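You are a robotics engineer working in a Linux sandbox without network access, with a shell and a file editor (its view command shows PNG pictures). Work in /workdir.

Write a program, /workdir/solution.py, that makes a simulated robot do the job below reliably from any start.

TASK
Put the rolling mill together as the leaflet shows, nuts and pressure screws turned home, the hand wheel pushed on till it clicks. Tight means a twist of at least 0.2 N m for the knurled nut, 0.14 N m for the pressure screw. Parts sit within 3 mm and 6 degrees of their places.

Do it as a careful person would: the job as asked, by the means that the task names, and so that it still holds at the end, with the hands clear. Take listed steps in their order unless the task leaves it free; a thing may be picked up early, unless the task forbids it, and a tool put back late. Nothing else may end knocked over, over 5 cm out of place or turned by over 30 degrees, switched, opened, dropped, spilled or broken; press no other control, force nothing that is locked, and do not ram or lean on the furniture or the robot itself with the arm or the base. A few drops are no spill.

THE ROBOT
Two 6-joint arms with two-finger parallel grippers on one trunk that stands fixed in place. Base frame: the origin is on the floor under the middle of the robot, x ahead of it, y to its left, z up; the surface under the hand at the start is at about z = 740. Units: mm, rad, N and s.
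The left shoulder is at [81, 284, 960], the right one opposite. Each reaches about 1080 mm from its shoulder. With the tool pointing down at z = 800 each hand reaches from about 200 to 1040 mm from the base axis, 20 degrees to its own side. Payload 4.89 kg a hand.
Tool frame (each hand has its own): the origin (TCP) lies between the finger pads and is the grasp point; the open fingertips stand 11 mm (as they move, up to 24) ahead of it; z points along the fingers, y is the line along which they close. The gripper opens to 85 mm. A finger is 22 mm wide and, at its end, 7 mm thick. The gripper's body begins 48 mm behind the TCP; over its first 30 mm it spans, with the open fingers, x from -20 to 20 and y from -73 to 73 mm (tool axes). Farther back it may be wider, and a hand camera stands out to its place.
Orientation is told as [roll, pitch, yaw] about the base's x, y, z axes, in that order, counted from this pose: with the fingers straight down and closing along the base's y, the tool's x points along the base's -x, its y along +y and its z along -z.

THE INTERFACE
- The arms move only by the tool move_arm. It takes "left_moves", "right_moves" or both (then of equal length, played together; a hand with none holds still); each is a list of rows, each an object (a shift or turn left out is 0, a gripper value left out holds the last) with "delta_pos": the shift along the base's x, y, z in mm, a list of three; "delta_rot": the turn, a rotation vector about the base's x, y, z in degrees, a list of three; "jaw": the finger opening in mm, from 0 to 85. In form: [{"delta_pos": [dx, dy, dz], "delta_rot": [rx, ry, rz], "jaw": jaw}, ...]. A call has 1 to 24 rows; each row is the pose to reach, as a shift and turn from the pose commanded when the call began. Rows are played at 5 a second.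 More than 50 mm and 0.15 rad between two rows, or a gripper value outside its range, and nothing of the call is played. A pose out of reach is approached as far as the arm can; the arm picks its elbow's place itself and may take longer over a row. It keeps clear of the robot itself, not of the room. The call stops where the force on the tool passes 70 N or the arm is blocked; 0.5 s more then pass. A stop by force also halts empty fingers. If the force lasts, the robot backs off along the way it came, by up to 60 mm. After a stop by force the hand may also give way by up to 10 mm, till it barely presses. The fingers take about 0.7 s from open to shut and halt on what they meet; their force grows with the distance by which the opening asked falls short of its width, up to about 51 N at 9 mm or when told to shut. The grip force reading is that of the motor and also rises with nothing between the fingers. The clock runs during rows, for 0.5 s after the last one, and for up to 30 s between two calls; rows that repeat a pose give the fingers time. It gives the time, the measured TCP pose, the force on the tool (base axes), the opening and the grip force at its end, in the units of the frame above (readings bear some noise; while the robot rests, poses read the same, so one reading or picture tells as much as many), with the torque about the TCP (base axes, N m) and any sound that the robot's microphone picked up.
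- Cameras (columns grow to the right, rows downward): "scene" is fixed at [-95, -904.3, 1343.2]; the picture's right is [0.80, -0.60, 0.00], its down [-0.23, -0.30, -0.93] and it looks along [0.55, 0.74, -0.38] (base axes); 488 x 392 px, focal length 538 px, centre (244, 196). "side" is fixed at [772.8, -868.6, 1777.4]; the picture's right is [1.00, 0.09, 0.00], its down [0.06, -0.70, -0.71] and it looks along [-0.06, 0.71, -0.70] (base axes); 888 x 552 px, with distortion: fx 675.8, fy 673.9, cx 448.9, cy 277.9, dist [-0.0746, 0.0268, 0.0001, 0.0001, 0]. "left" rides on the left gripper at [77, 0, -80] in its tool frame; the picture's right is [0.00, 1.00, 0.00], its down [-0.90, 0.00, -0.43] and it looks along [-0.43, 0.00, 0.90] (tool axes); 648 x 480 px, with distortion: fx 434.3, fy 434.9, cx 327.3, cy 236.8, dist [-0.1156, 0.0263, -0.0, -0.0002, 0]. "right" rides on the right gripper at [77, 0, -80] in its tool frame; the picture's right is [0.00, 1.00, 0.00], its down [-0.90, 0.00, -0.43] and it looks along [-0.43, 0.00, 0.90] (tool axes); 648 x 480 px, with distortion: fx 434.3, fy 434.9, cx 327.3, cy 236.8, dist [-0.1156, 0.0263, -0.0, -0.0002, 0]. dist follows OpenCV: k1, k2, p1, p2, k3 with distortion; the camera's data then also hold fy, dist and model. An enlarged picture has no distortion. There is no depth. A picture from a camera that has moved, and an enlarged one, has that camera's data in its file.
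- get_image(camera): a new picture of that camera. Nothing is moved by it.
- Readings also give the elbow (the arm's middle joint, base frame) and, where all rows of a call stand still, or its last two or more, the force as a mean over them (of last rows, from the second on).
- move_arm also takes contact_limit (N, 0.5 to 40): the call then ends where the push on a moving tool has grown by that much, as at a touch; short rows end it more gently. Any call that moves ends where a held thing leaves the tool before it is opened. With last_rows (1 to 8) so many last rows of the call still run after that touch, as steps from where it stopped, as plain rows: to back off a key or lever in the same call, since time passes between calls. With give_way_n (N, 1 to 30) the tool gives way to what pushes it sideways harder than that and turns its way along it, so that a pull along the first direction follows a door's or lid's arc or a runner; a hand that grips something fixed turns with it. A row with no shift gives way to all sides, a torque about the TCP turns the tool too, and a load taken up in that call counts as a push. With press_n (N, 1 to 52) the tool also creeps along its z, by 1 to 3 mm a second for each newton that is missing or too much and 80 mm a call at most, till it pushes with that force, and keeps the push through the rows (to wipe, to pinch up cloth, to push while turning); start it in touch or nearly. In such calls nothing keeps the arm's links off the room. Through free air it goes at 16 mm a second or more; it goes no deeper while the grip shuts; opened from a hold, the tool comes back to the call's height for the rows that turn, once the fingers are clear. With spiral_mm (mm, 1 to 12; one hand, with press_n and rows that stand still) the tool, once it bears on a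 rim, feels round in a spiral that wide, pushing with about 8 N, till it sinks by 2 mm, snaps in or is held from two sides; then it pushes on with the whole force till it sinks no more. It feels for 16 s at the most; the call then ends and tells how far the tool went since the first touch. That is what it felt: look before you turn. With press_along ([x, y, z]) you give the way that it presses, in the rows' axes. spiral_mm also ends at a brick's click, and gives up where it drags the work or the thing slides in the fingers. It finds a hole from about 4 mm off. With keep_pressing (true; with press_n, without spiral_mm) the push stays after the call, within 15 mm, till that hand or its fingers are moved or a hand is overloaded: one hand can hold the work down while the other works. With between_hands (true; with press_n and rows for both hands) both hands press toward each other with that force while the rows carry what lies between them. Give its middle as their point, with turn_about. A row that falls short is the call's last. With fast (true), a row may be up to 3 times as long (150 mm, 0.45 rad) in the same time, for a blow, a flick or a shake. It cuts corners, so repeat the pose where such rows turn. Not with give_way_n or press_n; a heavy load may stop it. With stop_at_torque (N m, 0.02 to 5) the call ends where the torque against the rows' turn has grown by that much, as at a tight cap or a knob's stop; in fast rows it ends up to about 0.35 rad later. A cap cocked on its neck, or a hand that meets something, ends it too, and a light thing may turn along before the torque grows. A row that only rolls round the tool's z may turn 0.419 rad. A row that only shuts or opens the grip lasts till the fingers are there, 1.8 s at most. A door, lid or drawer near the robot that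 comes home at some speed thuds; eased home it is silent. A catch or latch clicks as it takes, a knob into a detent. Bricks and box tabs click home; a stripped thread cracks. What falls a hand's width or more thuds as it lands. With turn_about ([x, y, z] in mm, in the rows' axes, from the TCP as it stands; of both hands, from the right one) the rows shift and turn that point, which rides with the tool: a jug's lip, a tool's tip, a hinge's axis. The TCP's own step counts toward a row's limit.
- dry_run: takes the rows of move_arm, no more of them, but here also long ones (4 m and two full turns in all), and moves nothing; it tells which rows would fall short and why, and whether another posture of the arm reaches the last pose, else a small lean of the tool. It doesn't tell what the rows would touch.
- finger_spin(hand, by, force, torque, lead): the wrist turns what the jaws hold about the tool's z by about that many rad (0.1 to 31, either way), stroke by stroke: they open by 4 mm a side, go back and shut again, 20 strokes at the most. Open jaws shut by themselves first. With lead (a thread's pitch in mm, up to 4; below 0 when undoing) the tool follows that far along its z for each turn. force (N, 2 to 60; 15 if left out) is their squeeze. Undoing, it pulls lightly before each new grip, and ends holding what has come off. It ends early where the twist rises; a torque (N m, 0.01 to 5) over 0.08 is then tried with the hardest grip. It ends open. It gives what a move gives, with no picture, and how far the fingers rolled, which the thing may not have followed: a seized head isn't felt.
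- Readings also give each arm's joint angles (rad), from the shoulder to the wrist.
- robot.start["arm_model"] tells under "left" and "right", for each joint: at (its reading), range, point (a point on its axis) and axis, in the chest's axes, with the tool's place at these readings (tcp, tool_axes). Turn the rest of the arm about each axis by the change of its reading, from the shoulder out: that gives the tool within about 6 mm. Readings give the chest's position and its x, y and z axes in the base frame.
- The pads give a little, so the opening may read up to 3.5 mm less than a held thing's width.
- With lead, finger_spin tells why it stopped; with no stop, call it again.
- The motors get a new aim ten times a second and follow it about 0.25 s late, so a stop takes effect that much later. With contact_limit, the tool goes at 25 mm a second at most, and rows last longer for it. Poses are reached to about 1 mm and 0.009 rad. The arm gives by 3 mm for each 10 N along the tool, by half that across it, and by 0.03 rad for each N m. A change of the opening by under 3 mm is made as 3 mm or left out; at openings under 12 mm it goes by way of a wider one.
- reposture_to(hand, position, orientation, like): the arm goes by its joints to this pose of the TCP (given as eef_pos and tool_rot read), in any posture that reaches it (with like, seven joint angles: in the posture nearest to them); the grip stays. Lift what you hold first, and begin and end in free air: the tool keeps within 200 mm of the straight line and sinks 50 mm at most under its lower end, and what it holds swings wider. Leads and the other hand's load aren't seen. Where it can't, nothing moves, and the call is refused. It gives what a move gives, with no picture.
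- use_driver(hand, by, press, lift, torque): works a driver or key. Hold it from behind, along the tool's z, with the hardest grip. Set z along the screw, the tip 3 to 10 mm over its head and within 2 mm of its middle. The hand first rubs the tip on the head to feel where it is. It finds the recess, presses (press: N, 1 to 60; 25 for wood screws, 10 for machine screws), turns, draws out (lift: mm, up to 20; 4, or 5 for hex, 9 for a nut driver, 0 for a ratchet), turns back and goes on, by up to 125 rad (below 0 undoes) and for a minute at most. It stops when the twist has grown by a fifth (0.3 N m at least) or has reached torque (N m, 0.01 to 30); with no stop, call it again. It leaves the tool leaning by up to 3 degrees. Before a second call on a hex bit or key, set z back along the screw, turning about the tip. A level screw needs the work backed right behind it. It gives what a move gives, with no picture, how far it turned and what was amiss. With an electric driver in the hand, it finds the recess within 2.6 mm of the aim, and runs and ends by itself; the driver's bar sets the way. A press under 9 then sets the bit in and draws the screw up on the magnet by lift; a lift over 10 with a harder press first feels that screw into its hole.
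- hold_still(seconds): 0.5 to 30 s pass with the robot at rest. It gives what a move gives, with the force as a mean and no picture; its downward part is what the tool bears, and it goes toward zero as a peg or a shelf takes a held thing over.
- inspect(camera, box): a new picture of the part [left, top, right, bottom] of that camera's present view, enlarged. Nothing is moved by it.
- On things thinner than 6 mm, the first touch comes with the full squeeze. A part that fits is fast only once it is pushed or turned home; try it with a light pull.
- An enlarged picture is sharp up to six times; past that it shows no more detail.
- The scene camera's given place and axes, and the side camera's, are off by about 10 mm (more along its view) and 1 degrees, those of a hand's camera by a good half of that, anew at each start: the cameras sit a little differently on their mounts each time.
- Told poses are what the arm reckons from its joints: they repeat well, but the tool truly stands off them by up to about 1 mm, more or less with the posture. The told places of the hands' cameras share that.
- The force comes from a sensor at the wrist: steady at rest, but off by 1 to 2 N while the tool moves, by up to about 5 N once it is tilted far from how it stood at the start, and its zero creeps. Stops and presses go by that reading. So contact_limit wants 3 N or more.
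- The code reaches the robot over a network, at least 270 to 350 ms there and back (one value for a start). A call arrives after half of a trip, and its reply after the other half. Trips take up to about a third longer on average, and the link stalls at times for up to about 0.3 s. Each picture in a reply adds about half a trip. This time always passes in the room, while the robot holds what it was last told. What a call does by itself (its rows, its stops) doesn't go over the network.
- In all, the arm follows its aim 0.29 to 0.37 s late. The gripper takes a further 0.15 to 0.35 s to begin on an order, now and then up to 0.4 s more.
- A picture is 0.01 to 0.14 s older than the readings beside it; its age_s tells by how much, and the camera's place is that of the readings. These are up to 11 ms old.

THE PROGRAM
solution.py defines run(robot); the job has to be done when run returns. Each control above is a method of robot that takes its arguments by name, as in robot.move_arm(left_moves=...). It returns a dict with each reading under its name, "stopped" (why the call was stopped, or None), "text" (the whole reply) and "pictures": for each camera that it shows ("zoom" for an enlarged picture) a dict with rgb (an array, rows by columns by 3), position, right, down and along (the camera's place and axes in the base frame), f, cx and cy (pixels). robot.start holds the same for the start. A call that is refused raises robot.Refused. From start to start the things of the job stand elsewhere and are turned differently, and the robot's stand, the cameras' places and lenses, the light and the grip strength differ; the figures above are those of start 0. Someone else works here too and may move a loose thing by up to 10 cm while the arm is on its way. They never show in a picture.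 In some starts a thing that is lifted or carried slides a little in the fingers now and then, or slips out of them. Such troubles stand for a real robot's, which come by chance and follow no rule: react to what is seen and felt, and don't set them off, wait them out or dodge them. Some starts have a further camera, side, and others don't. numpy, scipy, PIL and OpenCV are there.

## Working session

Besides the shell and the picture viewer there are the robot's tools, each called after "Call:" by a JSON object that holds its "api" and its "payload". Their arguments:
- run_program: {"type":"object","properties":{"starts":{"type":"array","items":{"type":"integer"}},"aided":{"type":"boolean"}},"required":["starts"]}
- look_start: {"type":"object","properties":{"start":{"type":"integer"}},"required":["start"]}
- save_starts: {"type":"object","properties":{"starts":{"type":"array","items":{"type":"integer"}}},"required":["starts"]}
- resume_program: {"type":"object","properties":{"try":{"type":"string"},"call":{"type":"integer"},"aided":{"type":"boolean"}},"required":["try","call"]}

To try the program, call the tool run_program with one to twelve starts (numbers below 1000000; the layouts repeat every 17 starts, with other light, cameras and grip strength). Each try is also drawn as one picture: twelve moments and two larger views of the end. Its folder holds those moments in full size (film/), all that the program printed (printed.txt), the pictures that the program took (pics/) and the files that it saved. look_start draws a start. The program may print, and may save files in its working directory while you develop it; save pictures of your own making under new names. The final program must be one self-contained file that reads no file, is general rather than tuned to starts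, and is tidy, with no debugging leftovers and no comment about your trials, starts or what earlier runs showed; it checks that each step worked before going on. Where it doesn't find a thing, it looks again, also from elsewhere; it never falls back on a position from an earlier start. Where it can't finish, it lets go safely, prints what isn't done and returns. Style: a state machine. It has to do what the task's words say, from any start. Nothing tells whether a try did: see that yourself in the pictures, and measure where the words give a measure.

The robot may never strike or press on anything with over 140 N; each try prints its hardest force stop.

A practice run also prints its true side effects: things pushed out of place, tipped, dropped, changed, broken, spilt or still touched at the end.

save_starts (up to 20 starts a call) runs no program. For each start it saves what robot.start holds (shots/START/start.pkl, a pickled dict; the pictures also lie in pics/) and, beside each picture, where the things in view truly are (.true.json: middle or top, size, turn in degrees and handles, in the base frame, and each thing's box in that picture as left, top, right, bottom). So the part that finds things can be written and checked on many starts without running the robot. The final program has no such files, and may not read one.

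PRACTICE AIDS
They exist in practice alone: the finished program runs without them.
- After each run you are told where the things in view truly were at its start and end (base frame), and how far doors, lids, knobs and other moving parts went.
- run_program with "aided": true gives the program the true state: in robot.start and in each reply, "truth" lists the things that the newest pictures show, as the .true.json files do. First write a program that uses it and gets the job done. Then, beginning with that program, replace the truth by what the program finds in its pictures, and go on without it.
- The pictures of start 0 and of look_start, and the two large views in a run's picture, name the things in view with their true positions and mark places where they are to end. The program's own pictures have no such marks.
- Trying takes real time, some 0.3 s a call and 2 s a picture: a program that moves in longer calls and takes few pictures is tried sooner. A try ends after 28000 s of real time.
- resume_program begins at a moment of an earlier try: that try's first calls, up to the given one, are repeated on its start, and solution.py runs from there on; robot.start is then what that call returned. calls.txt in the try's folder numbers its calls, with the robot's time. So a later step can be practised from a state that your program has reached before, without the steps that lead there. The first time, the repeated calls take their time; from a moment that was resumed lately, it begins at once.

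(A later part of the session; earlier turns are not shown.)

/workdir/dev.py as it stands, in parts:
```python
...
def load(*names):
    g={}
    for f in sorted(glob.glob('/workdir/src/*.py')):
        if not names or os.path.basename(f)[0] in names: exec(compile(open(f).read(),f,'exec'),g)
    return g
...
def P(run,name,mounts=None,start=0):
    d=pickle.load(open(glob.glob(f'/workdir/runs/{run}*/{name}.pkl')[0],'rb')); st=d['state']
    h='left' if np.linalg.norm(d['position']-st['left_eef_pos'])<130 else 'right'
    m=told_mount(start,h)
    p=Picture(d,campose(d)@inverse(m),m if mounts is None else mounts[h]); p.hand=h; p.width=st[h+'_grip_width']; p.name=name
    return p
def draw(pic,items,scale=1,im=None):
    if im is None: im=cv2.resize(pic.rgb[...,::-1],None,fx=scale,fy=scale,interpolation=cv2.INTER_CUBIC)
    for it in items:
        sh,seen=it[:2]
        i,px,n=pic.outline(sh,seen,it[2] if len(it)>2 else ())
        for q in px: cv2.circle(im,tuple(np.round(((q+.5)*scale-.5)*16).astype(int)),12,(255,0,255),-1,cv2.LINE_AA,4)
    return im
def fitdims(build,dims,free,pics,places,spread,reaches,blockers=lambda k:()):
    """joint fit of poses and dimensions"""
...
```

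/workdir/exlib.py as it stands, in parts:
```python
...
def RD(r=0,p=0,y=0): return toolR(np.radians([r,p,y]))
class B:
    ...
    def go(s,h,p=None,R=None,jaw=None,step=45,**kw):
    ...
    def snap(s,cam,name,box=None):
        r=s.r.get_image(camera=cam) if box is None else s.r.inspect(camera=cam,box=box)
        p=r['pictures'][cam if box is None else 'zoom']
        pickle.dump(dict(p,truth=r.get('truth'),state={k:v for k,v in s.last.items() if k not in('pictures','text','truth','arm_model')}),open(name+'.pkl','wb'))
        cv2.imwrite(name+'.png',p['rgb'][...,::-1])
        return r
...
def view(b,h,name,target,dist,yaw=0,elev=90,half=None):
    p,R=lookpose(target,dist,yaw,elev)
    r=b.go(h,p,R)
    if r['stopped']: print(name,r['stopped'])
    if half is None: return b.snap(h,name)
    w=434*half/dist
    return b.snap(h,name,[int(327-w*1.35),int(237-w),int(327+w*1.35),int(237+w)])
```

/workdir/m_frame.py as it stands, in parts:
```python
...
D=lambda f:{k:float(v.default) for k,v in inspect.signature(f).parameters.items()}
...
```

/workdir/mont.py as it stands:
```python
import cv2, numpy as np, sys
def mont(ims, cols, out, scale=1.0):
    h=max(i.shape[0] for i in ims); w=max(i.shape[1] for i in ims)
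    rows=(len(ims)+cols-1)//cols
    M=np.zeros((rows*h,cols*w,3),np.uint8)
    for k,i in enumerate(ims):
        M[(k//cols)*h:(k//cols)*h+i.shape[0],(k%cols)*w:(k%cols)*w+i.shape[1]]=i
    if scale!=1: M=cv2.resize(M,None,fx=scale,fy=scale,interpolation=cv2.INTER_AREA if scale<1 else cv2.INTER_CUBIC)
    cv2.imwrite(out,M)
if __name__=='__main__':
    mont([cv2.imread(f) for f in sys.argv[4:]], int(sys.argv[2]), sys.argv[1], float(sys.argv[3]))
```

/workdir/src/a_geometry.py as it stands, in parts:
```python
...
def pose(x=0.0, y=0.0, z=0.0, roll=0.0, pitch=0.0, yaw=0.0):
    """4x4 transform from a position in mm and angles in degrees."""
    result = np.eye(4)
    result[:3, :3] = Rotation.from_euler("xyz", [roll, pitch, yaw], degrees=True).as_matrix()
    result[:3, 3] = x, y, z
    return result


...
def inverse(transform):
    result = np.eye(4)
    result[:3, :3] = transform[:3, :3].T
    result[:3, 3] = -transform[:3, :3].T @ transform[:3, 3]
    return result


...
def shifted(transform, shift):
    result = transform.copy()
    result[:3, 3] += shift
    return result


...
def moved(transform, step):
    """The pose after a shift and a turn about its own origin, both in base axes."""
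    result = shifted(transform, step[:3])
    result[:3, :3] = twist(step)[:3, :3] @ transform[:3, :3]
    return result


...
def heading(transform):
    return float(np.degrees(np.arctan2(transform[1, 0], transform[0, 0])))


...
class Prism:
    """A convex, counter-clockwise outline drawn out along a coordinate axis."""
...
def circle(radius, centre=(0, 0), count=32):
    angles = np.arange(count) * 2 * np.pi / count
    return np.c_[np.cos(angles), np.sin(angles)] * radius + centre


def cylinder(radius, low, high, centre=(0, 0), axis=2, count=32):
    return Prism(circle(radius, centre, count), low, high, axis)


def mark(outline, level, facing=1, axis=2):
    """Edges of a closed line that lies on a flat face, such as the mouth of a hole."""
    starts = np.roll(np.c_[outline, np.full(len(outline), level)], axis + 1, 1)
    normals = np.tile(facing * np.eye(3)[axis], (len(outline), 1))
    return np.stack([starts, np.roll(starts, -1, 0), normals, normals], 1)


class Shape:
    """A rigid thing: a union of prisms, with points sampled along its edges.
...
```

View /workdir/view/a.png

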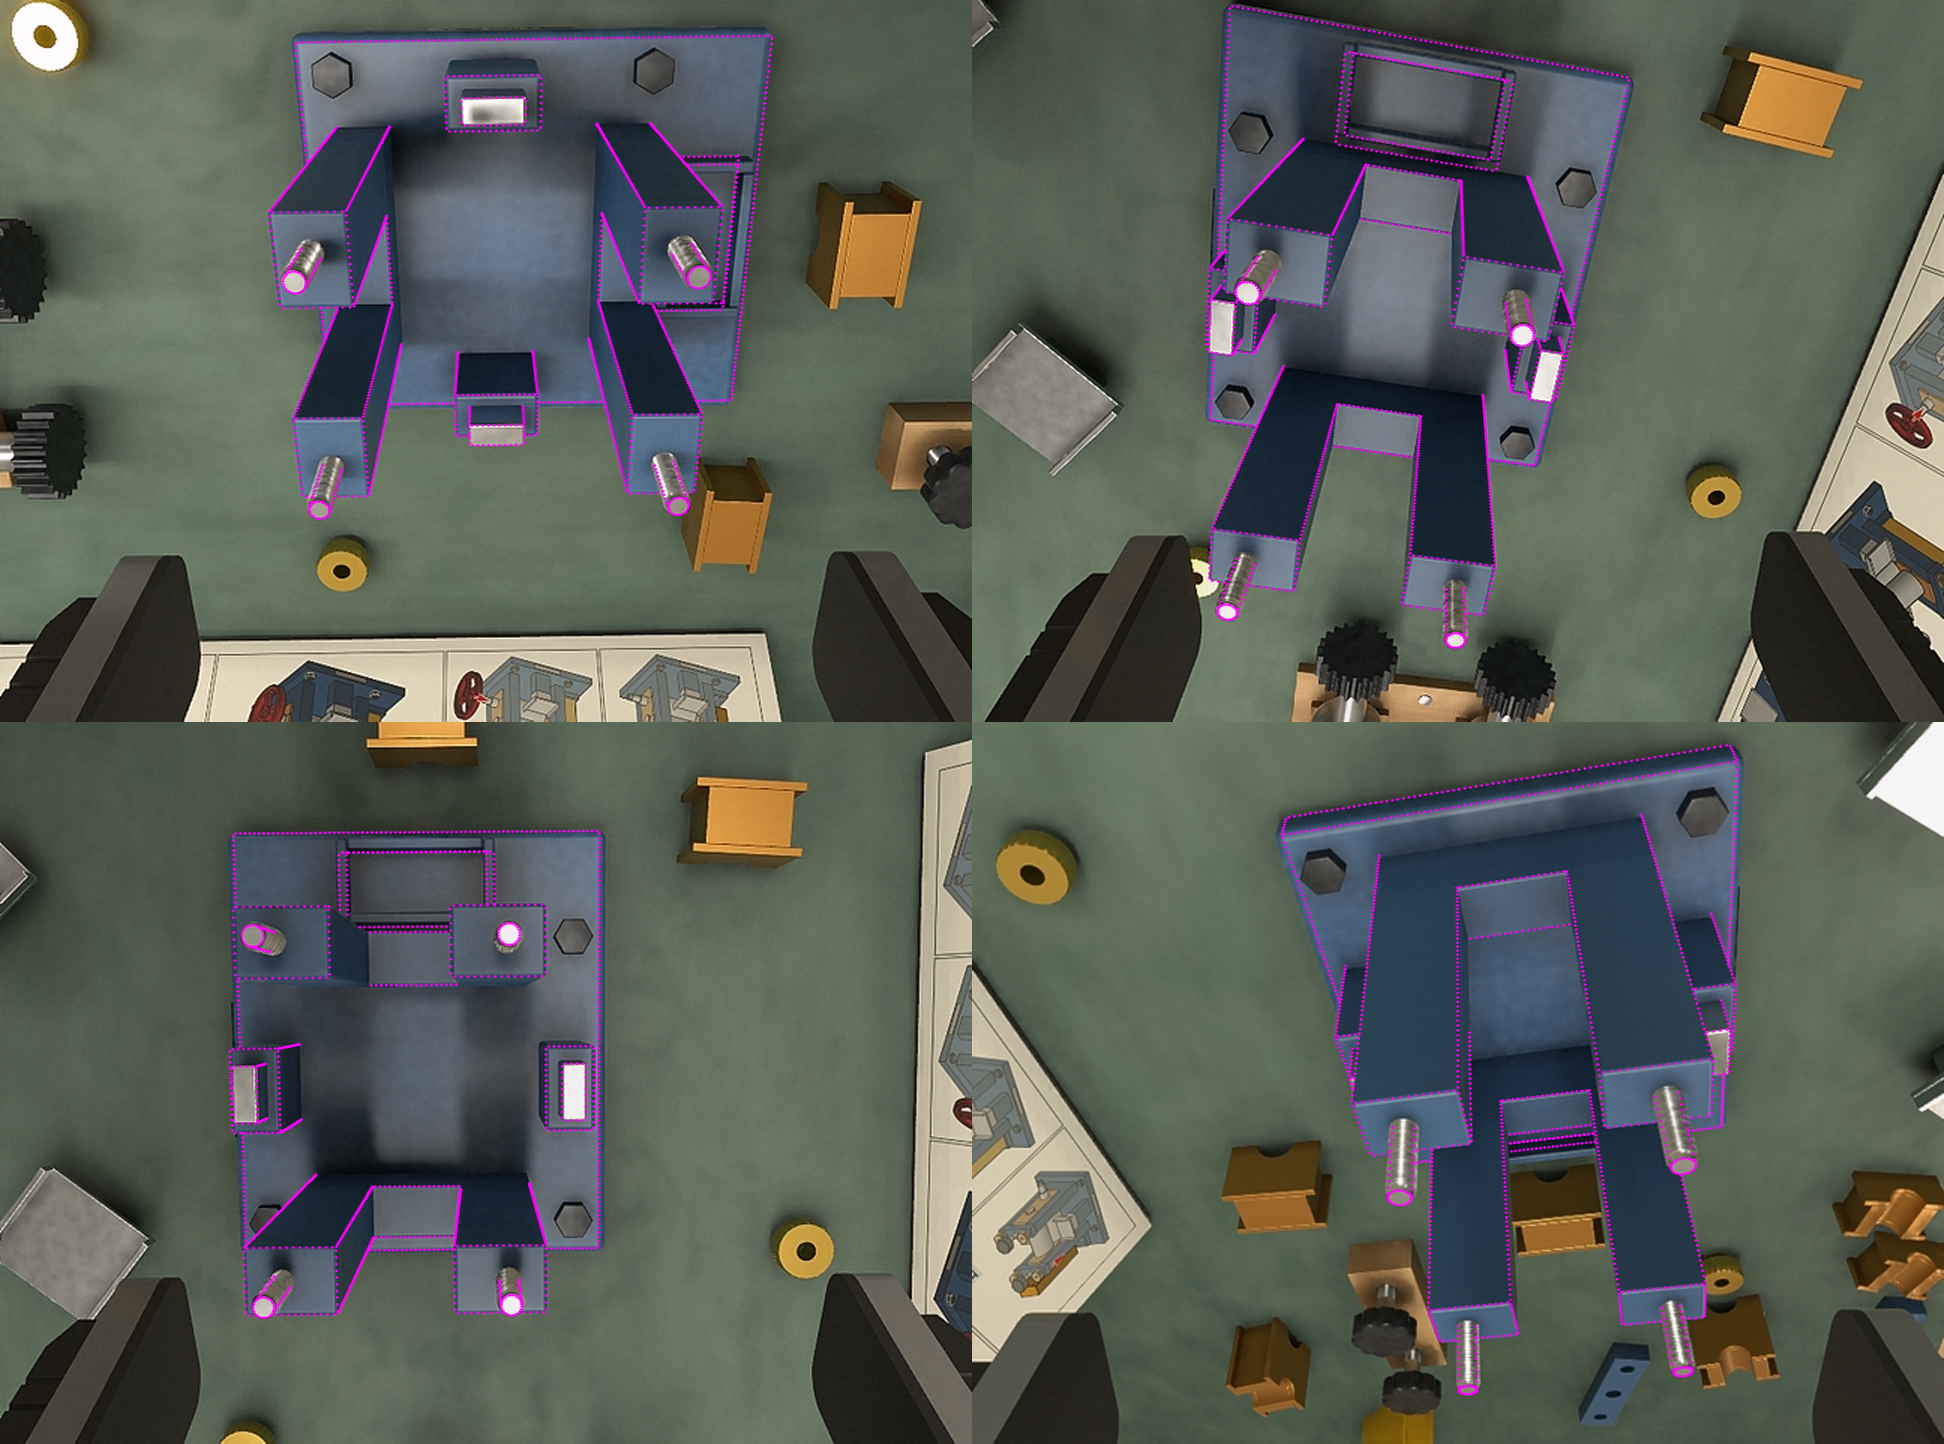

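```bash
cd /workdir; cat exlib.py > solution.py; cat >> solution.py <<'EOF'
def run(robot):
    b=B(robot)
    def views(h,name,T,half,lst,dist=220):
        for i,(yaw,el) in enumerate(lst):
            view(b,h,f'{name}{i}',T,dist,yaw,el,half)
    b.go('left',[442,400,1100],RD())
    b.go('right',[600,-300,1080],RD())
    views('right','wheel',[570,-350,785],58,[(0,85),(0,45),(50,35),(90,30),(90,60)],240)
    b.go('right',[570,-350,1050],RD())
    views('right','wheelb',[570,-350,785],58,[(-50,40),(-85,35)],240)
    b.go('right',[600,-300,1050],RD())
    views('right','roll',[707,-240,768],80,[(0,85),(0,40),(-60,45)],250)
    b.go('right',[600,-300,1050],RD())
    views('right','tip',[707,-320,768],25,[(0,85),(0,35),(45,35),(85,30)],220)
    views('right','gear',[707,-150,768],35,[(85,45),(0,75),(-70,45)],230)
    b.go('right',[600,-100,1050],RD())
    views('right','feed',[548,-20,760],38,[(0,85),(-38,25),(10,30),(52,25),(100,40)],240)
    b.go('right',[600,-100,1050],RD())
    views('right','nut',[477,-107,748],17,[(0,85),(0,25),(70,30),(70,55)],240)
    b.go('right',[500,-400,1080],RD(0,0,0))
    b.go('left',[600,250,1100],RD(0,0,-45))
    views('left','post',[700,51,875],70,[(-90,85),(-90,50),(-45,45),(0,45),(0,75)],260)
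    views('left','pocket',[700,135,757],45,[(0,70),(-45,50),(-90,45),(-90,75),(-130,50)],290)
    views('left','tenon',[638,51,800],26,[(-90,80),(-45,60),(0,35),(0,70),(30,45)],280)
    views('left','arch',[704,203,760],34,[(0,85),(0,40),(-45,40),(-90,40)],240)
    views('left','screw',[800,290,770],55,[(-70,35),(-30,30),(0,28),(0,75)],250)
    views('left','sad',[531,238,750],30,[(0,85),(-16,35),(-60,40),(-106,40),(50,45)])
    views('left','dbl',[611,347,760],34,[(50,45),(0,85),(9,35),(-40,40),(-81,45)])
    views('left','plate',[685,421,748],45,[(-40,80),(-10,60),(20,35),(72,40)])
    views('left','guard',[841,441,810],70,[(72,35),(44,35),(10,40),(0,70),(134,50)],270)
EOF
```

```text
(no output)
```

Call:
{"api": "run_program", "payload": {"starts": [0], "aided": true}}

```text
start 0: the program ran to its end; ended at 219 s after 145 calls; force stops 0; side effects: none; picture: runs/006_start0/film.png
truly, at the start (base frame, mm): saddle bearing middle [531.0, 238.0, 750.0], turned -106.0 degrees; saddle bearing middle [516.0, 298.0, 750.0], turned -116.0 degrees; double bearing middle [611.0, 347.0, 760.0], turned -81.0 degrees; double bearing middle [897.0, 327.0, 760.0], turned 12.0 degrees; arch bearing middle [838.0, 159.0, 756.0], turned -93.0 degrees; arch bearing middle [704.0, 203.0, 756.0], turned -90.0 degrees; long roller middle [707.0, -240.0, 768.0], turned 0.0 degrees; short roller middle [793.0, -224.0, 768.0], turned -180.0 degrees; bridge plate middle [685.0, 421.0, 746.0], turned -18.0 degrees; bridge plate middle [516.0, 395.0, 746.0], turned 164.0 degrees; feed table middle [506.0, 141.0, 756.0], turned -46.0 degrees; feed table middle [548.0, -20.0, 756.0], turned 142.0 degrees; gear guard middle [841.0, 441.0, 799.0], turned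 134.0 degrees; knurled nut middle [477.0, -107.0, 747.0], turned -65.0 degrees; knurled nut middle [871.0, -28.0, 747.0], turned -56.0 degrees; knurled nut middle [617.0, 289.0, 747.0], turned 4.0 degrees
truly, at the end (base frame, mm): saddle bearing middle [531.0, 238.0, 750.0], turned -106.0 degrees; saddle bearing middle [516.0, 298.0, 750.0], turned -116.0 degrees; double bearing middle [611.0, 347.0, 760.0], turned -81.0 degrees; double bearing middle [897.0, 327.0, 760.0], turned 12.0 degrees; arch bearing middle [838.0, 159.0, 756.0], turned -93.0 degrees; arch bearing middle [704.0, 203.0, 756.0], turned -90.0 degrees; long roller middle [707.0, -240.0, 768.0], turned 0.0 degrees; short roller middle [793.0, -224.0, 768.0], turned -180.0 degrees; bridge plate middle [685.0, 421.0, 746.0], turned -18.0 degrees; bridge plate middle [516.0, 395.0, 746.0], turned 164.0 degrees; feed table middle [506.0, 141.0, 756.0], turned -46.0 degrees; feed table middle [548.0, -20.0, 756.0], turned 142.0 degrees; gear guard middle [841.0, 441.0, 799.0], turned 134.0 degrees; knurled nut middle [477.0, -107.0, 747.0], turned -65.0 degrees; knurled nut middle [871.0, -28.0, 747.0], turned -56.0 degrees; knurled nut middle [617.0, 289.0, 747.0], turned 4.0 degrees
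screw0 stopped in row 3 (left hand): the arm was blocked (forearm on something outside); the commanded pose is now the measured one
dbl3 stopped in row 5 (left hand): the arm was blocked (forearm on something outside); the commanded pose is now the measured one
dbl4 stopped in row 2 (left hand): the arm was blocked (forearm on something outside); the commanded pose is now the measured one
guard3 stopped in row 4 (left hand): the arm was blocked; the commanded pose is now the measured one
```

```bash
cd /workdir; d=$(ls -d runs/* | tail -1); python3 mont.py view/a.png 4 0.75 $d/{tip0,tip2,tip3,gear0,gear2,nut1,feed1,feed3,wheel3,wheelb1,pocket1,pocket2,tenon2,screw2,guard0,guard4}.png
```

```text
(no output)
```

View /workdir/view/a.png

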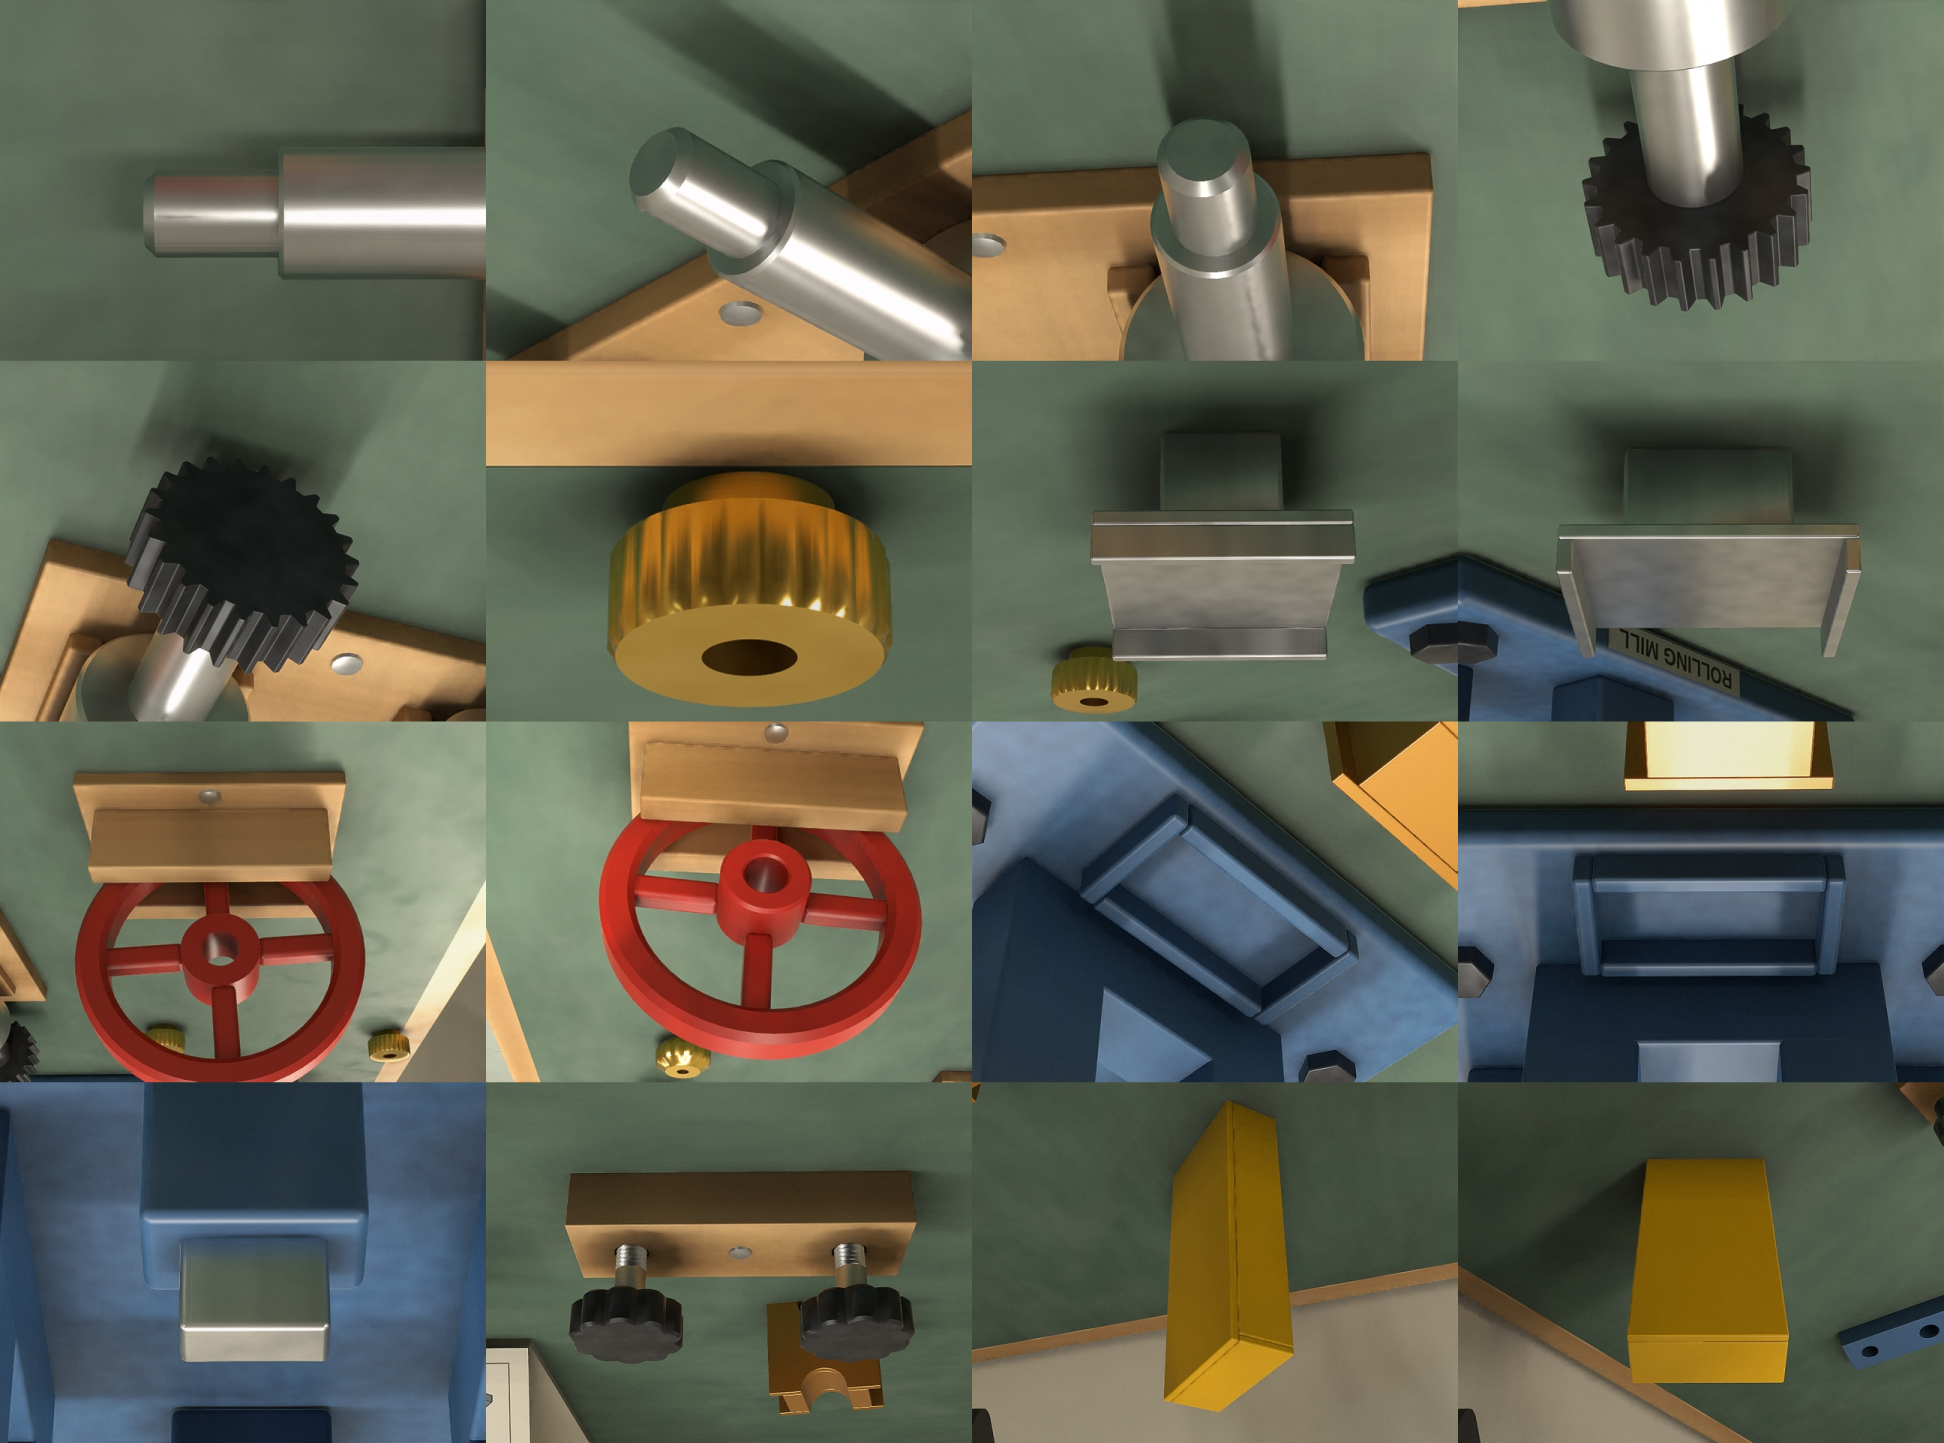

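```bash
cd /workdir; cat > m_parts.py <<'EOF'
from dev import *
from m_frame import frame,D
M=pickle.load(open('mounts0.pkl','rb'))
def bearing(h,top,bottom,L=22.5,W=15,l=17.5,w=11.7,r=9.3,zt=0,zb=0,n=8):
    xs=-r*np.cos(np.linspace(.35,np.pi-.35,n+1))
    def prof(x,z): return np.sqrt(np.maximum(r*r-x*x,0))
    et=np.sqrt(r*r-zt**2) if top else None; eb=np.sqrt(r*r-zb**2) if bottom else None
    e=et if top else eb
    xs=-e*np.cos(np.linspace(0,np.pi,n+1))
    hi=h-(np.sqrt(np.maximum(r*r-xs**2,0))-zt if top else 0*xs); lo=(np.sqrt(np.maximum(r*r-xs**2,0))-(zt if top else zb) if bottom else 0*xs)
    s=[Prism([(lo[i],xs[i]),(hi[i],xs[i]),(hi[i+1],xs[i+1]),(lo[i+1],xs[i+1])],-W,W,1) for i in range(n)]
    for a in (1,-1):
        s+=[box(a*e,a*l,-w,w,0,h),box(a*e,a*L,w,W,0,h),box(a*e,a*L,-w,-W,0,h)]
    return Shape(s,spacing=1)
def saddle(h=20,L=22.5,W=15,l=17.5,w=11.7,r=9.3,zt=1): return bearing(h,1,0,L,W,l,w,r,zt)
def double(h=41,L=22.5,W=15,l=17.5,w=11.7,r=9.3,zt=1): return bearing(h,1,1,L,W,l,w,r,zt)
def arch(h=32,L=22.5,W=15,l=17.5,w=11.7,r=9.3,zb=1): return bearing(h,0,1,L,W,l,w,r,0,zb)
def plate(L=48,W=12,h=12,sx=35,r=5,R=5.5):
    return Shape([box(-L,L,-W,W,0,h)],[mark(circle(r,(sx,0)),h),mark(circle(r,(-sx,0)),h),mark(circle(R),h)],spacing=1)
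def nut(R=12.4,Rt=11.7,h=14.5,c=4,rc=8,r=4.2,ch=.8):
    return Shape([cylinder(R,c,h-ch),cylinder(Rt,h-ch,h),cylinder(rc,0,c)],[mark(circle(r),h)],spacing=1)
def feed(X=24,Y=28,y=25.3,z0=23,z1=26,h=33,sx=12,sy=17):
    return Shape([box(-X,X,-y,y,z0,z1),box(-X,X,y,Y,z0,h),box(-X,X,-y,-Y,z0,h),box(-sx,sx,-sy,sy,0,z0)],spacing=1)
def guard(X=28,Y=12.5,h=118,t=2.5):
    return Shape([box(-X,X,Y-t,Y,0,h),box(-X,-X+t,-Y,Y-t,0,h),box(X,X-t,-Y,Y-t,0,h),box(-X+t,X-t,-Y,Y-t,h-t,h)],spacing=1.5)
def roller(R=19,B=38,r=9,g0=76,g1=90,G=19,e=85,t=102,rt=6,z=28):
    c=lambda r,a,b:cylinder(r,a,b,(z,0),1,48)
    return Shape([c(R,-B,B),c(r,-e,g0),c(G,g0,g1),c(rt,-t,-e)],spacing=1)
def cradle(X=72,Y=48,h=6,b0=19,b1=23,bl=28,bh=12):
    return Shape([box(-X,X,-Y,Y,0,h)]+[box(a*43+b*b0,a*43+b*b1,-bl,bl,h,bh) for a in(1,-1) for b in (1,-1)])
def wheel(R=42,ri=33,W=6,hr=11,h0=8,h1=14,b=6,z=48,ch=2,sw=3.3,st=3):
    n=48; ring=lambda r:circle(r,(z,0),n)
    o,m,i=ring(R),ring(R-ch),ring(ri)
    s=[]
    for k in range(n):
        j=(k+1)%n
        s+=[Prism([i[k],m[k],m[j],i[j]],-W,W,1),Prism([m[k],o[k],o[j],m[j]],-W+ch,W-ch,1)]
    s+=[cylinder(hr,-h0,h1,(z,0),1)]
    return Shape(s,[mark(circle(b,(z,0)),h1,1,1),mark(circle(b,(z,0)),-h0,-1,1)],spacing=1)
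def stand(X=42,Y=28,h=6,w0=7,w1=15,wl=38,wh=28):
    return Shape([box(-X,X,-Y,Y,0,h),box(-wl,wl,w0,w1,h,wh),box(-wl,wl,-w0,-w1,h,wh)])
def screws(X=17,Y=52,h=20,sy=32,R=15,k0=42,k1=52,r=4.7):
    return Shape([box(-X,X,-Y,Y,0,h)]+[q for a in(1,-1) for q in (cylinder(R,k0,k1,(0,a*sy)),cylinder(r,h,k0,(0,a*sy)))],spacing=1.5)
def go(f,names,T,reaches=(4,3,3,2,2,1.5,1,1,.7,.5,.5,.4),blk=(),fix=(),**kw):
    pics=[P(*n.split(':'),M) for n in names]
    def places(x):
        F=moved(T,np.r_[x[:3],0,0,x[3]])
        return [inverse(shifted(p.camera,x[4+3*k:7+3*k]))@F for k,p in enumerate(pics)]
    d={**D(f),**kw}; print(f.__name__)
    x,d=fitdims(f,d,[k for k in d if k not in fix],pics,places,[2,2,.1,2]+[.4]*3*len(pics),reaches,lambda k:blk)
    print('pose',T[:3,3]+x[:3],round(heading(T)+x[3],2),' view err',np.abs(x[4:]).max().round(2))
    sh=f(**d); s=places(x)
    return [draw(p,[(sh,q,blk)]) for p,q in zip(pics,s)],sh,moved(T,np.r_[x[:3],0,0,x[3]])
N=lambda n,l:[f'006:{n}{i}' for i in l]
if __name__=='__main__':
    o=[]
    o+=go(saddle,N('sad',range(5)),pose(531,238,740,yaw=-16))[0][1:3]
    o+=go(double,N('dbl',range(3))+['004:dbl_a','004:dbl_b','004:dbl_top'],pose(611,347,740,yaw=9))[0][:1]
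    o+=go(arch,N('arch',range(4))+['004:arch_a'],pose(704,203,740,yaw=0))[0][2:3]
    o+=go(plate,N('plate',range(4))+['004:br_top'],pose(685,421,740,yaw=72))[0][2:3]
    o+=go(nut,N('nut',range(4)),pose(477,-107,740))[0][1:2]
    o+=go(feed,N('feed',range(5)),pose(548,-20,740,yaw=52))[0][1:4:2]
    o+=go(guard,N('guard',(0,1,2,4))+['004:g_top','004:g_a'],pose(841,441,740,yaw=224))[0][1:3]
    a,sh,T=go(roller,N('roll',range(3))+N('tip',range(4))+N('gear',range(3))+['004:rol_top','004:rol_front','004:rol_side'],pose(707,-233,740)); o+=a[:2]
    o+=go(cradle,N('roll',range(3))+['004:rol_top','004:rol_front','004:rol_side'],pose(750,-233,740),blk=[(sh,T),(sh,shifted(T,(86,0,0)))])[0][3:4]
    a,sh,T=go(wheel,N('wheel',range(5))+N('wheelb',range(2))+['004:wh_a','004:wh_b'],pose(570,-333,740),blk=[(stand(),pose(570,-333,740))]); o+=a[3:6:2]
    o+=go(stand,N('wheel',range(5))+N('wheelb',range(2))+['004:wh_a','004:wh_b'],T,blk=[(sh,T)])[0][2:3]
    o+=go(screws,N('screw',range(1,4))+['004:scr_top','004:scr_front'],pose(800,290,740))[0][:4:3]
    mont(o,5,'view/a.png',.6)
    for r,n in (('004','g_b'),('006','screw0'),('006','dbl3'),('006','dbl4'),('006','guard3')):
        st=pickle.load(open(glob.glob(f'runs/{r}*/{n}.pkl')[0],'rb'))['state']; q=st['left_joint angles']; ph=-q[0]
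        u=np.array([np.cos(ph),np.sin(ph),0]); v=np.array([-u[1],u[0],0]); B=np.array([60,420,960]); Z=np.array([0,0,1])
        E=B+425*(np.sin(q[1])*u+np.cos(q[1])*Z); W=E+392*(np.sin(q[1]+q[3])*u+np.cos(q[1]+q[3])*Z)
        print(n,q,'elbow',E,'wrist',W,'v',v,st['left_eef_pos'])
EOF
time python3 m_parts.py
```

```text
saddle
support [0.79 0.89 0.87 0.86 0.88]
h=19.59(0.05), L=22.40(0.03), W=14.84(0.03), l=17.42(0.03), w=11.53(0.04), r=9.38(0.03), zt=0.02(0.08)
pose [529.97 238.86 739.97] -15.47  view err 0.49
double
support [0.86 0.78 0.87 0.85 0.88 0.87]
h=40.24(0.07), L=22.32(0.04), W=14.85(0.02), l=17.39(0.04), w=11.48(0.03), r=9.39(0.03), zt=0.08(0.09)
pose [609.68 348.03 739.99] 8.89  view err 0.34
arch
support [0.99 0.93 0.89 0.98 0.88]
h=31.53(0.06), L=22.37(0.04), W=14.83(0.02), l=17.40(0.04), w=11.47(0.04), r=9.34(0.13), zb=0.07(0.19)
pose [702.81 203.83 739.97] 0.32  view err 0.45
plate
support [0.91 0.86 0.89 0.89 0.93]
L=47.39(0.06), W=11.78(0.03), h=12.44(0.08), sx=34.70(0.06), r=4.73(0.03), R=5.43(0.05)
pose [683.55 421.77 739.92] 71.75  view err 0.83
nut
support [0.84 0.87 0.89 0.94]
R=12.22(0.03), Rt=12.22(0.03), h=14.79(0.17), c=4.50(0.18), rc=8.14(0.23), r=4.35(0.03), ch=0.00(0.04)
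pose [ 476.56 -106.17  739.98] 0.18  view err 0.43
feed
support [0.99 0.84 0.87 0.89 0.86]
X=23.50(0.03), Y=27.71(0.04), y=25.20(0.04), z0=24.89(0.08), z1=25.47(0.08), h=31.87(0.08), sx=11.87(0.06), sy=16.78(0.09)
pose [547.67 -18.46 739.98] 51.98  view err 0.72
guard
support [0.86 0.93 0.89 0.94 0.72 0.74]
X=27.61(0.04), Y=12.38(0.02), h=116.77(0.15), t=-0.00(0.03)
pose [840.21 442.48 740.02] -135.98  view err 0.8
roller
support [0.66 0.69 0.63 0.7  0.78 0.76 0.83 0.59 0.93 0.59 0.7  0.67 0.61]
R=19.92(0.03), B=35.61(0.06), r=9.00(0.02), g0=76.79(0.12), g1=90.54(0.13), G=21.26(0.04), e=81.45(0.11), t=98.50(0.11), rt=6.01(0.02), z=27.12(0.20)
pose [ 707.01 -233.85  740.  ] 0.03  view err 0.58
cradle
support [0.8  0.86 0.78 0.91 0.85 0.8 ]
X=74.51(0.09), Y=49.60(0.05), h=7.09(0.10), b0=19.02(0.10), b1=23.09(0.09), bl=29.62(0.17), bh=12.19(0.17)
pose [ 749.44 -234.    739.95] 0.01  view err 0.61
wheel
support [0.75 0.76 0.28 0.26 0.29 0.28 0.33 0.27 0.29]
R=41.49(0.05), ri=33.55(0.08), W=5.94(0.03), hr=7.74(0.07), h0=7.22(0.13), h1=13.87(0.14), b=7.94(0.14), z=51.36(0.22), ch=0.00(0.03), sw=3.30(2.00), st=3.00(2.00)
pose [ 571.18 -333.21  740.  ] 0.57  view err 0.9
stand
support [0.71 0.72 0.69 0.71 0.66 0.62 0.64 0.67 0.63]
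X=37.06(0.27), Y=29.83(0.05), h=4.82(0.10), w0=7.90(0.04), w1=17.77(0.05), wl=37.12(0.27), wh=28.90(0.11)
pose [ 572.05 -333.88  739.96] 0.02  view err 0.56
screws
support [0.84 0.85 0.73 0.77 0.78]
X=17.88(0.04), Y=54.65(0.06), h=19.46(0.06), sy=35.84(0.05), R=17.76(0.04), k0=41.04(0.12), k1=51.06(0.09), r=4.91(0.06)
pose [803.71 291.04 739.99] 0.02  view err 0.38
g_b [-0.246, 0.354, 0.0, 1.754, 2.438, 1.48, -0.264] elbow [ 202.89  455.88 1358.65] wrist [ 529.54  537.89 1158.05] v [-0.24  0.97  0.  ] [734.9, 428.2, 962.1]
screw0 [-0.218, 0.552, 0.0, 1.634, 2.162, 1.098, -1.618] elbow [ 277.59  468.2  1321.88] wrist [ 590.14  537.44 1095.64] v [-0.22  0.98  0.  ] [735.7, 319.6, 877.8]
dbl3 [-0.265, 0.195, 0.0, 2.454, 3.07, 1.354, -0.482] elbow [ 139.48  441.57 1376.95] wrist [ 318.39  490.12 1031.55] v [-0.26  0.97  0.  ] [548.6, 359.5, 856.6]
dbl4 [-0.234, 0.199, 0.0, 2.436, 3.047, 1.356, -0.504] elbow [ 141.73  439.48 1376.61] wrist [ 326.74  483.58 1033.85] v [-0.23  0.97  0.  ] [551.2, 346.1, 857.4]
guard3 [-0.201, 0.646, 0.0, 1.141, 1.778, 1.583, -0.178] elbow [ 310.7   471.08 1299.36] wrist [ 685.86  547.52 1215.27] v [-0.2   0.98  0.  ] [807.6, 438.3, 972.2]
real	0m20.720s
user	0m39.237s
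sys	0m1.554s
```

View /workdir/view/a.png

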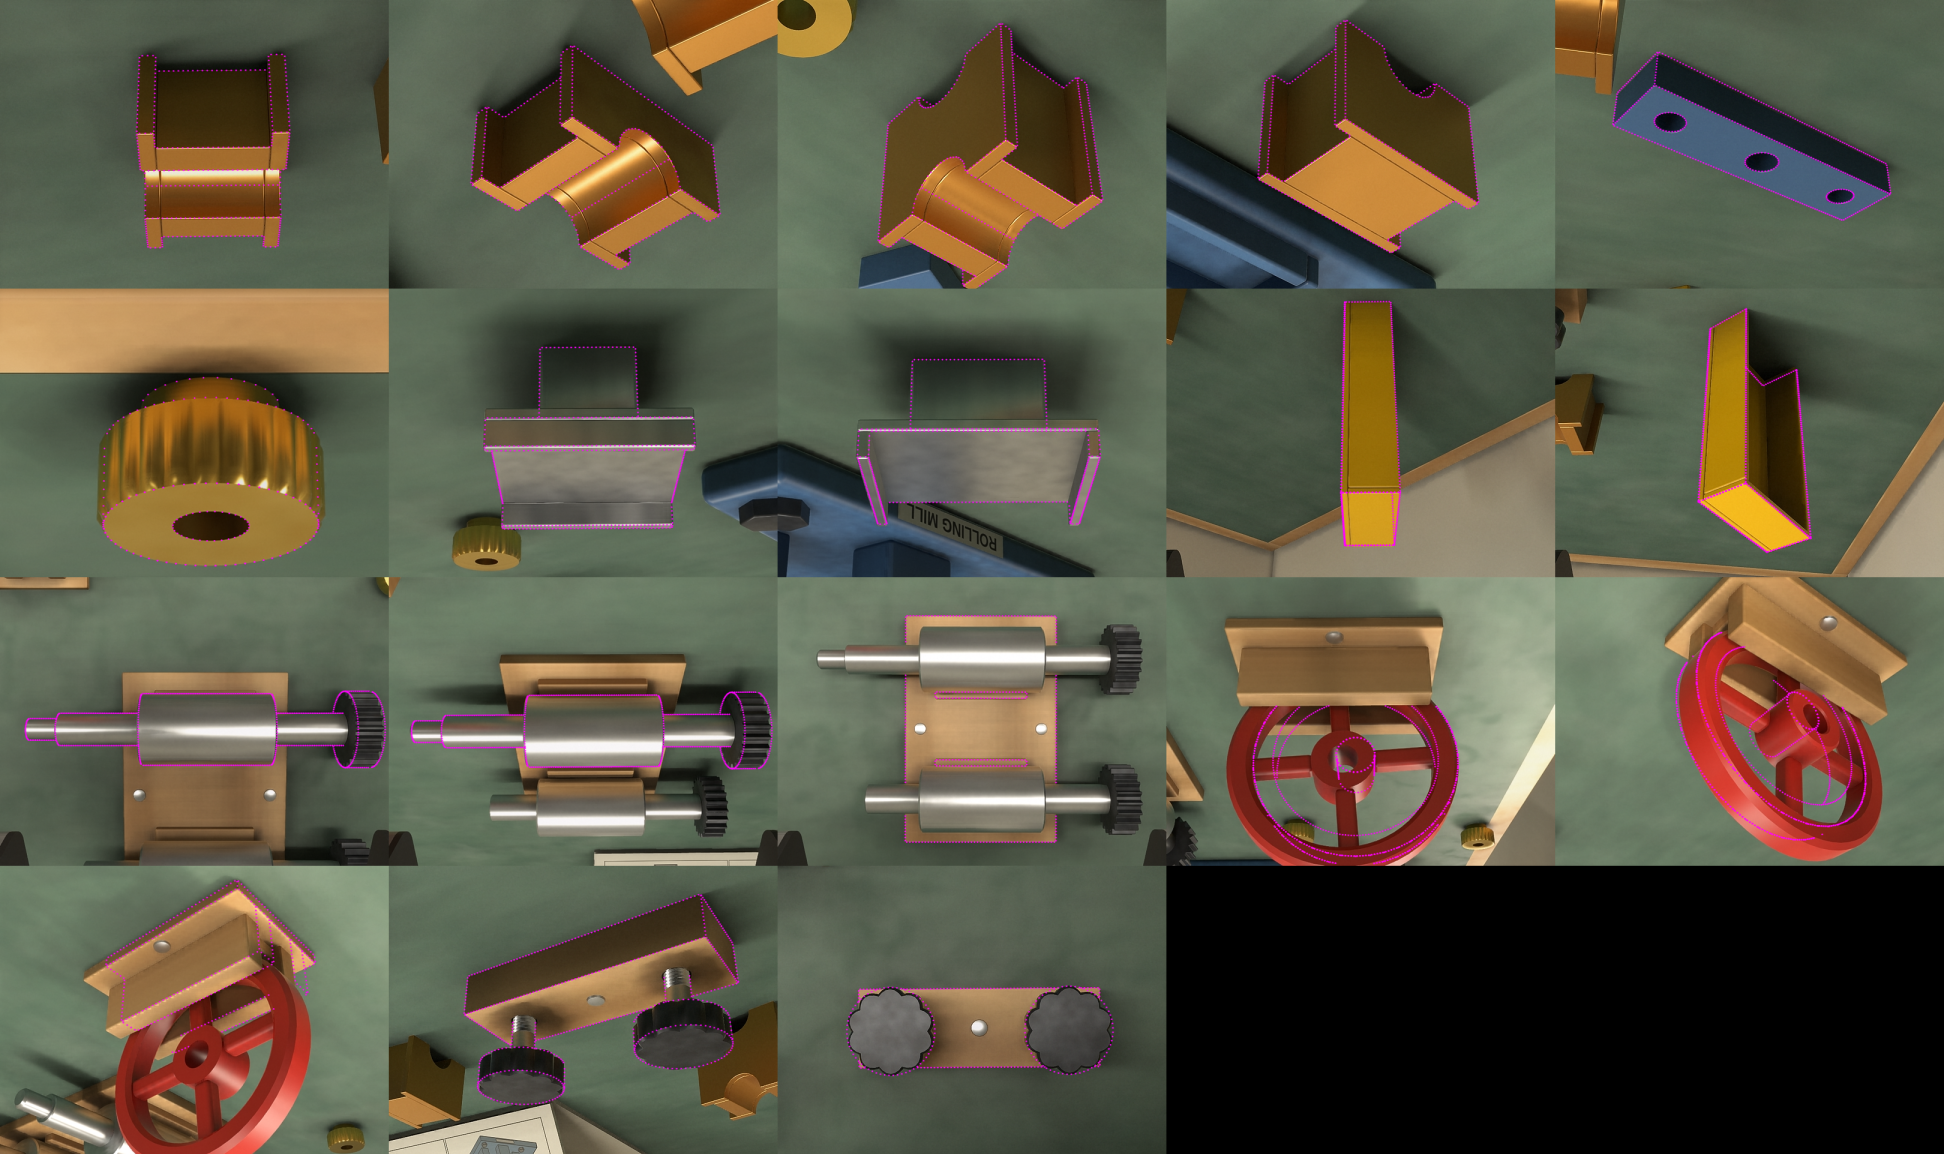

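```bash
cd /workdir; cat exlib.py > solution.py; cat >> solution.py <<'EOF'
def run(robot):
    b=B(robot)
    b.go('right',[500,-400,1080],RD(0,0,0))
    b.go('left',[650,200,1100],RD(0,0,60))
    b.go('left',[650,100,1100],RD(0,-55,110)); b.snap('left','w0')
    b.go('left',[800,150,1200],RD(0,-55,130)); b.snap('left','w1')
    b.go('left',[650,150,1000],RD(0,-60,120)); b.snap('left','w2')
    b.go('left',[650,200,1100],RD(0,0,60))
    b.go('left',[650,300,1100],RD(0,-45,20)); b.snap('left','w3')
    b.go('left',[650,100,1100],RD(0,-30,0)); b.snap('left','w4')
    b.go('left',[600,50,1000],RD(0,-40,0)); b.snap('left','w5')
    b.snap('side','side'); b.snap('scene','scene')
EOF
```

```text
(no output)
```

Call:
{"api": "run_program", "payload": {"starts": [0], "aided": true}}

```text
start 0: the program ran to its end; ended at 24 s after 17 calls; force stops 0; side effects: none; picture: runs/007_start0/film.png
truly, at the start (base frame, mm): saddle bearing middle [531.0, 238.0, 750.0], turned -106.0 degrees; saddle bearing middle [516.0, 298.0, 750.0], turned -116.0 degrees; double bearing middle [611.0, 347.0, 760.0], turned -81.0 degrees; double bearing middle [897.0, 327.0, 760.0], turned 12.0 degrees; arch bearing middle [838.0, 159.0, 756.0], turned -93.0 degrees; arch bearing middle [704.0, 203.0, 756.0], turned -90.0 degrees; long roller middle [707.0, -240.0, 768.0], turned 0.0 degrees; short roller middle [793.0, -224.0, 768.0], turned -180.0 degrees; bridge plate middle [685.0, 421.0, 746.0], turned -18.0 degrees; bridge plate middle [516.0, 395.0, 746.0], turned 164.0 degrees; feed table middle [506.0, 141.0, 756.0], turned -46.0 degrees; feed table middle [548.0, -20.0, 756.0], turned 142.0 degrees; gear guard middle [841.0, 441.0, 799.0], turned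 134.0 degrees; knurled nut middle [477.0, -107.0, 747.0], turned -65.0 degrees; knurled nut middle [871.0, -28.0, 747.0], turned -56.0 degrees; knurled nut middle [617.0, 289.0, 747.0], turned 4.0 degrees
truly, at the end (base frame, mm): saddle bearing middle [531.0, 238.0, 750.0], turned -106.0 degrees; saddle bearing middle [516.0, 298.0, 750.0], turned -116.0 degrees; double bearing middle [611.0, 347.0, 760.0], turned -81.0 degrees; double bearing middle [897.0, 327.0, 760.0], turned 12.0 degrees; arch bearing middle [838.0, 159.0, 756.0], turned -93.0 degrees; arch bearing middle [704.0, 203.0, 756.0], turned -90.0 degrees; long roller middle [707.0, -240.0, 768.0], turned 0.0 degrees; short roller middle [793.0, -224.0, 768.0], turned -180.0 degrees; bridge plate middle [685.0, 421.0, 746.0], turned -18.0 degrees; bridge plate middle [516.0, 395.0, 746.0], turned 164.0 degrees; feed table middle [506.0, 141.0, 756.0], turned -46.0 degrees; feed table middle [548.0, -20.0, 756.0], turned 142.0 degrees; gear guard middle [841.0, 441.0, 799.0], turned 134.0 degrees; knurled nut middle [477.0, -107.0, 747.0], turned -65.0 degrees; knurled nut middle [871.0, -28.0, 747.0], turned -56.0 degrees; knurled nut middle [617.0, 289.0, 747.0], turned 4.0 degrees
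```

```bash
cd /workdir; d=$(ls -d runs/* | tail -1); python3 mont.py view/a.png 3 1 $d/w{0,1,2,3,4,5}.png
```

```text
(no output)
```

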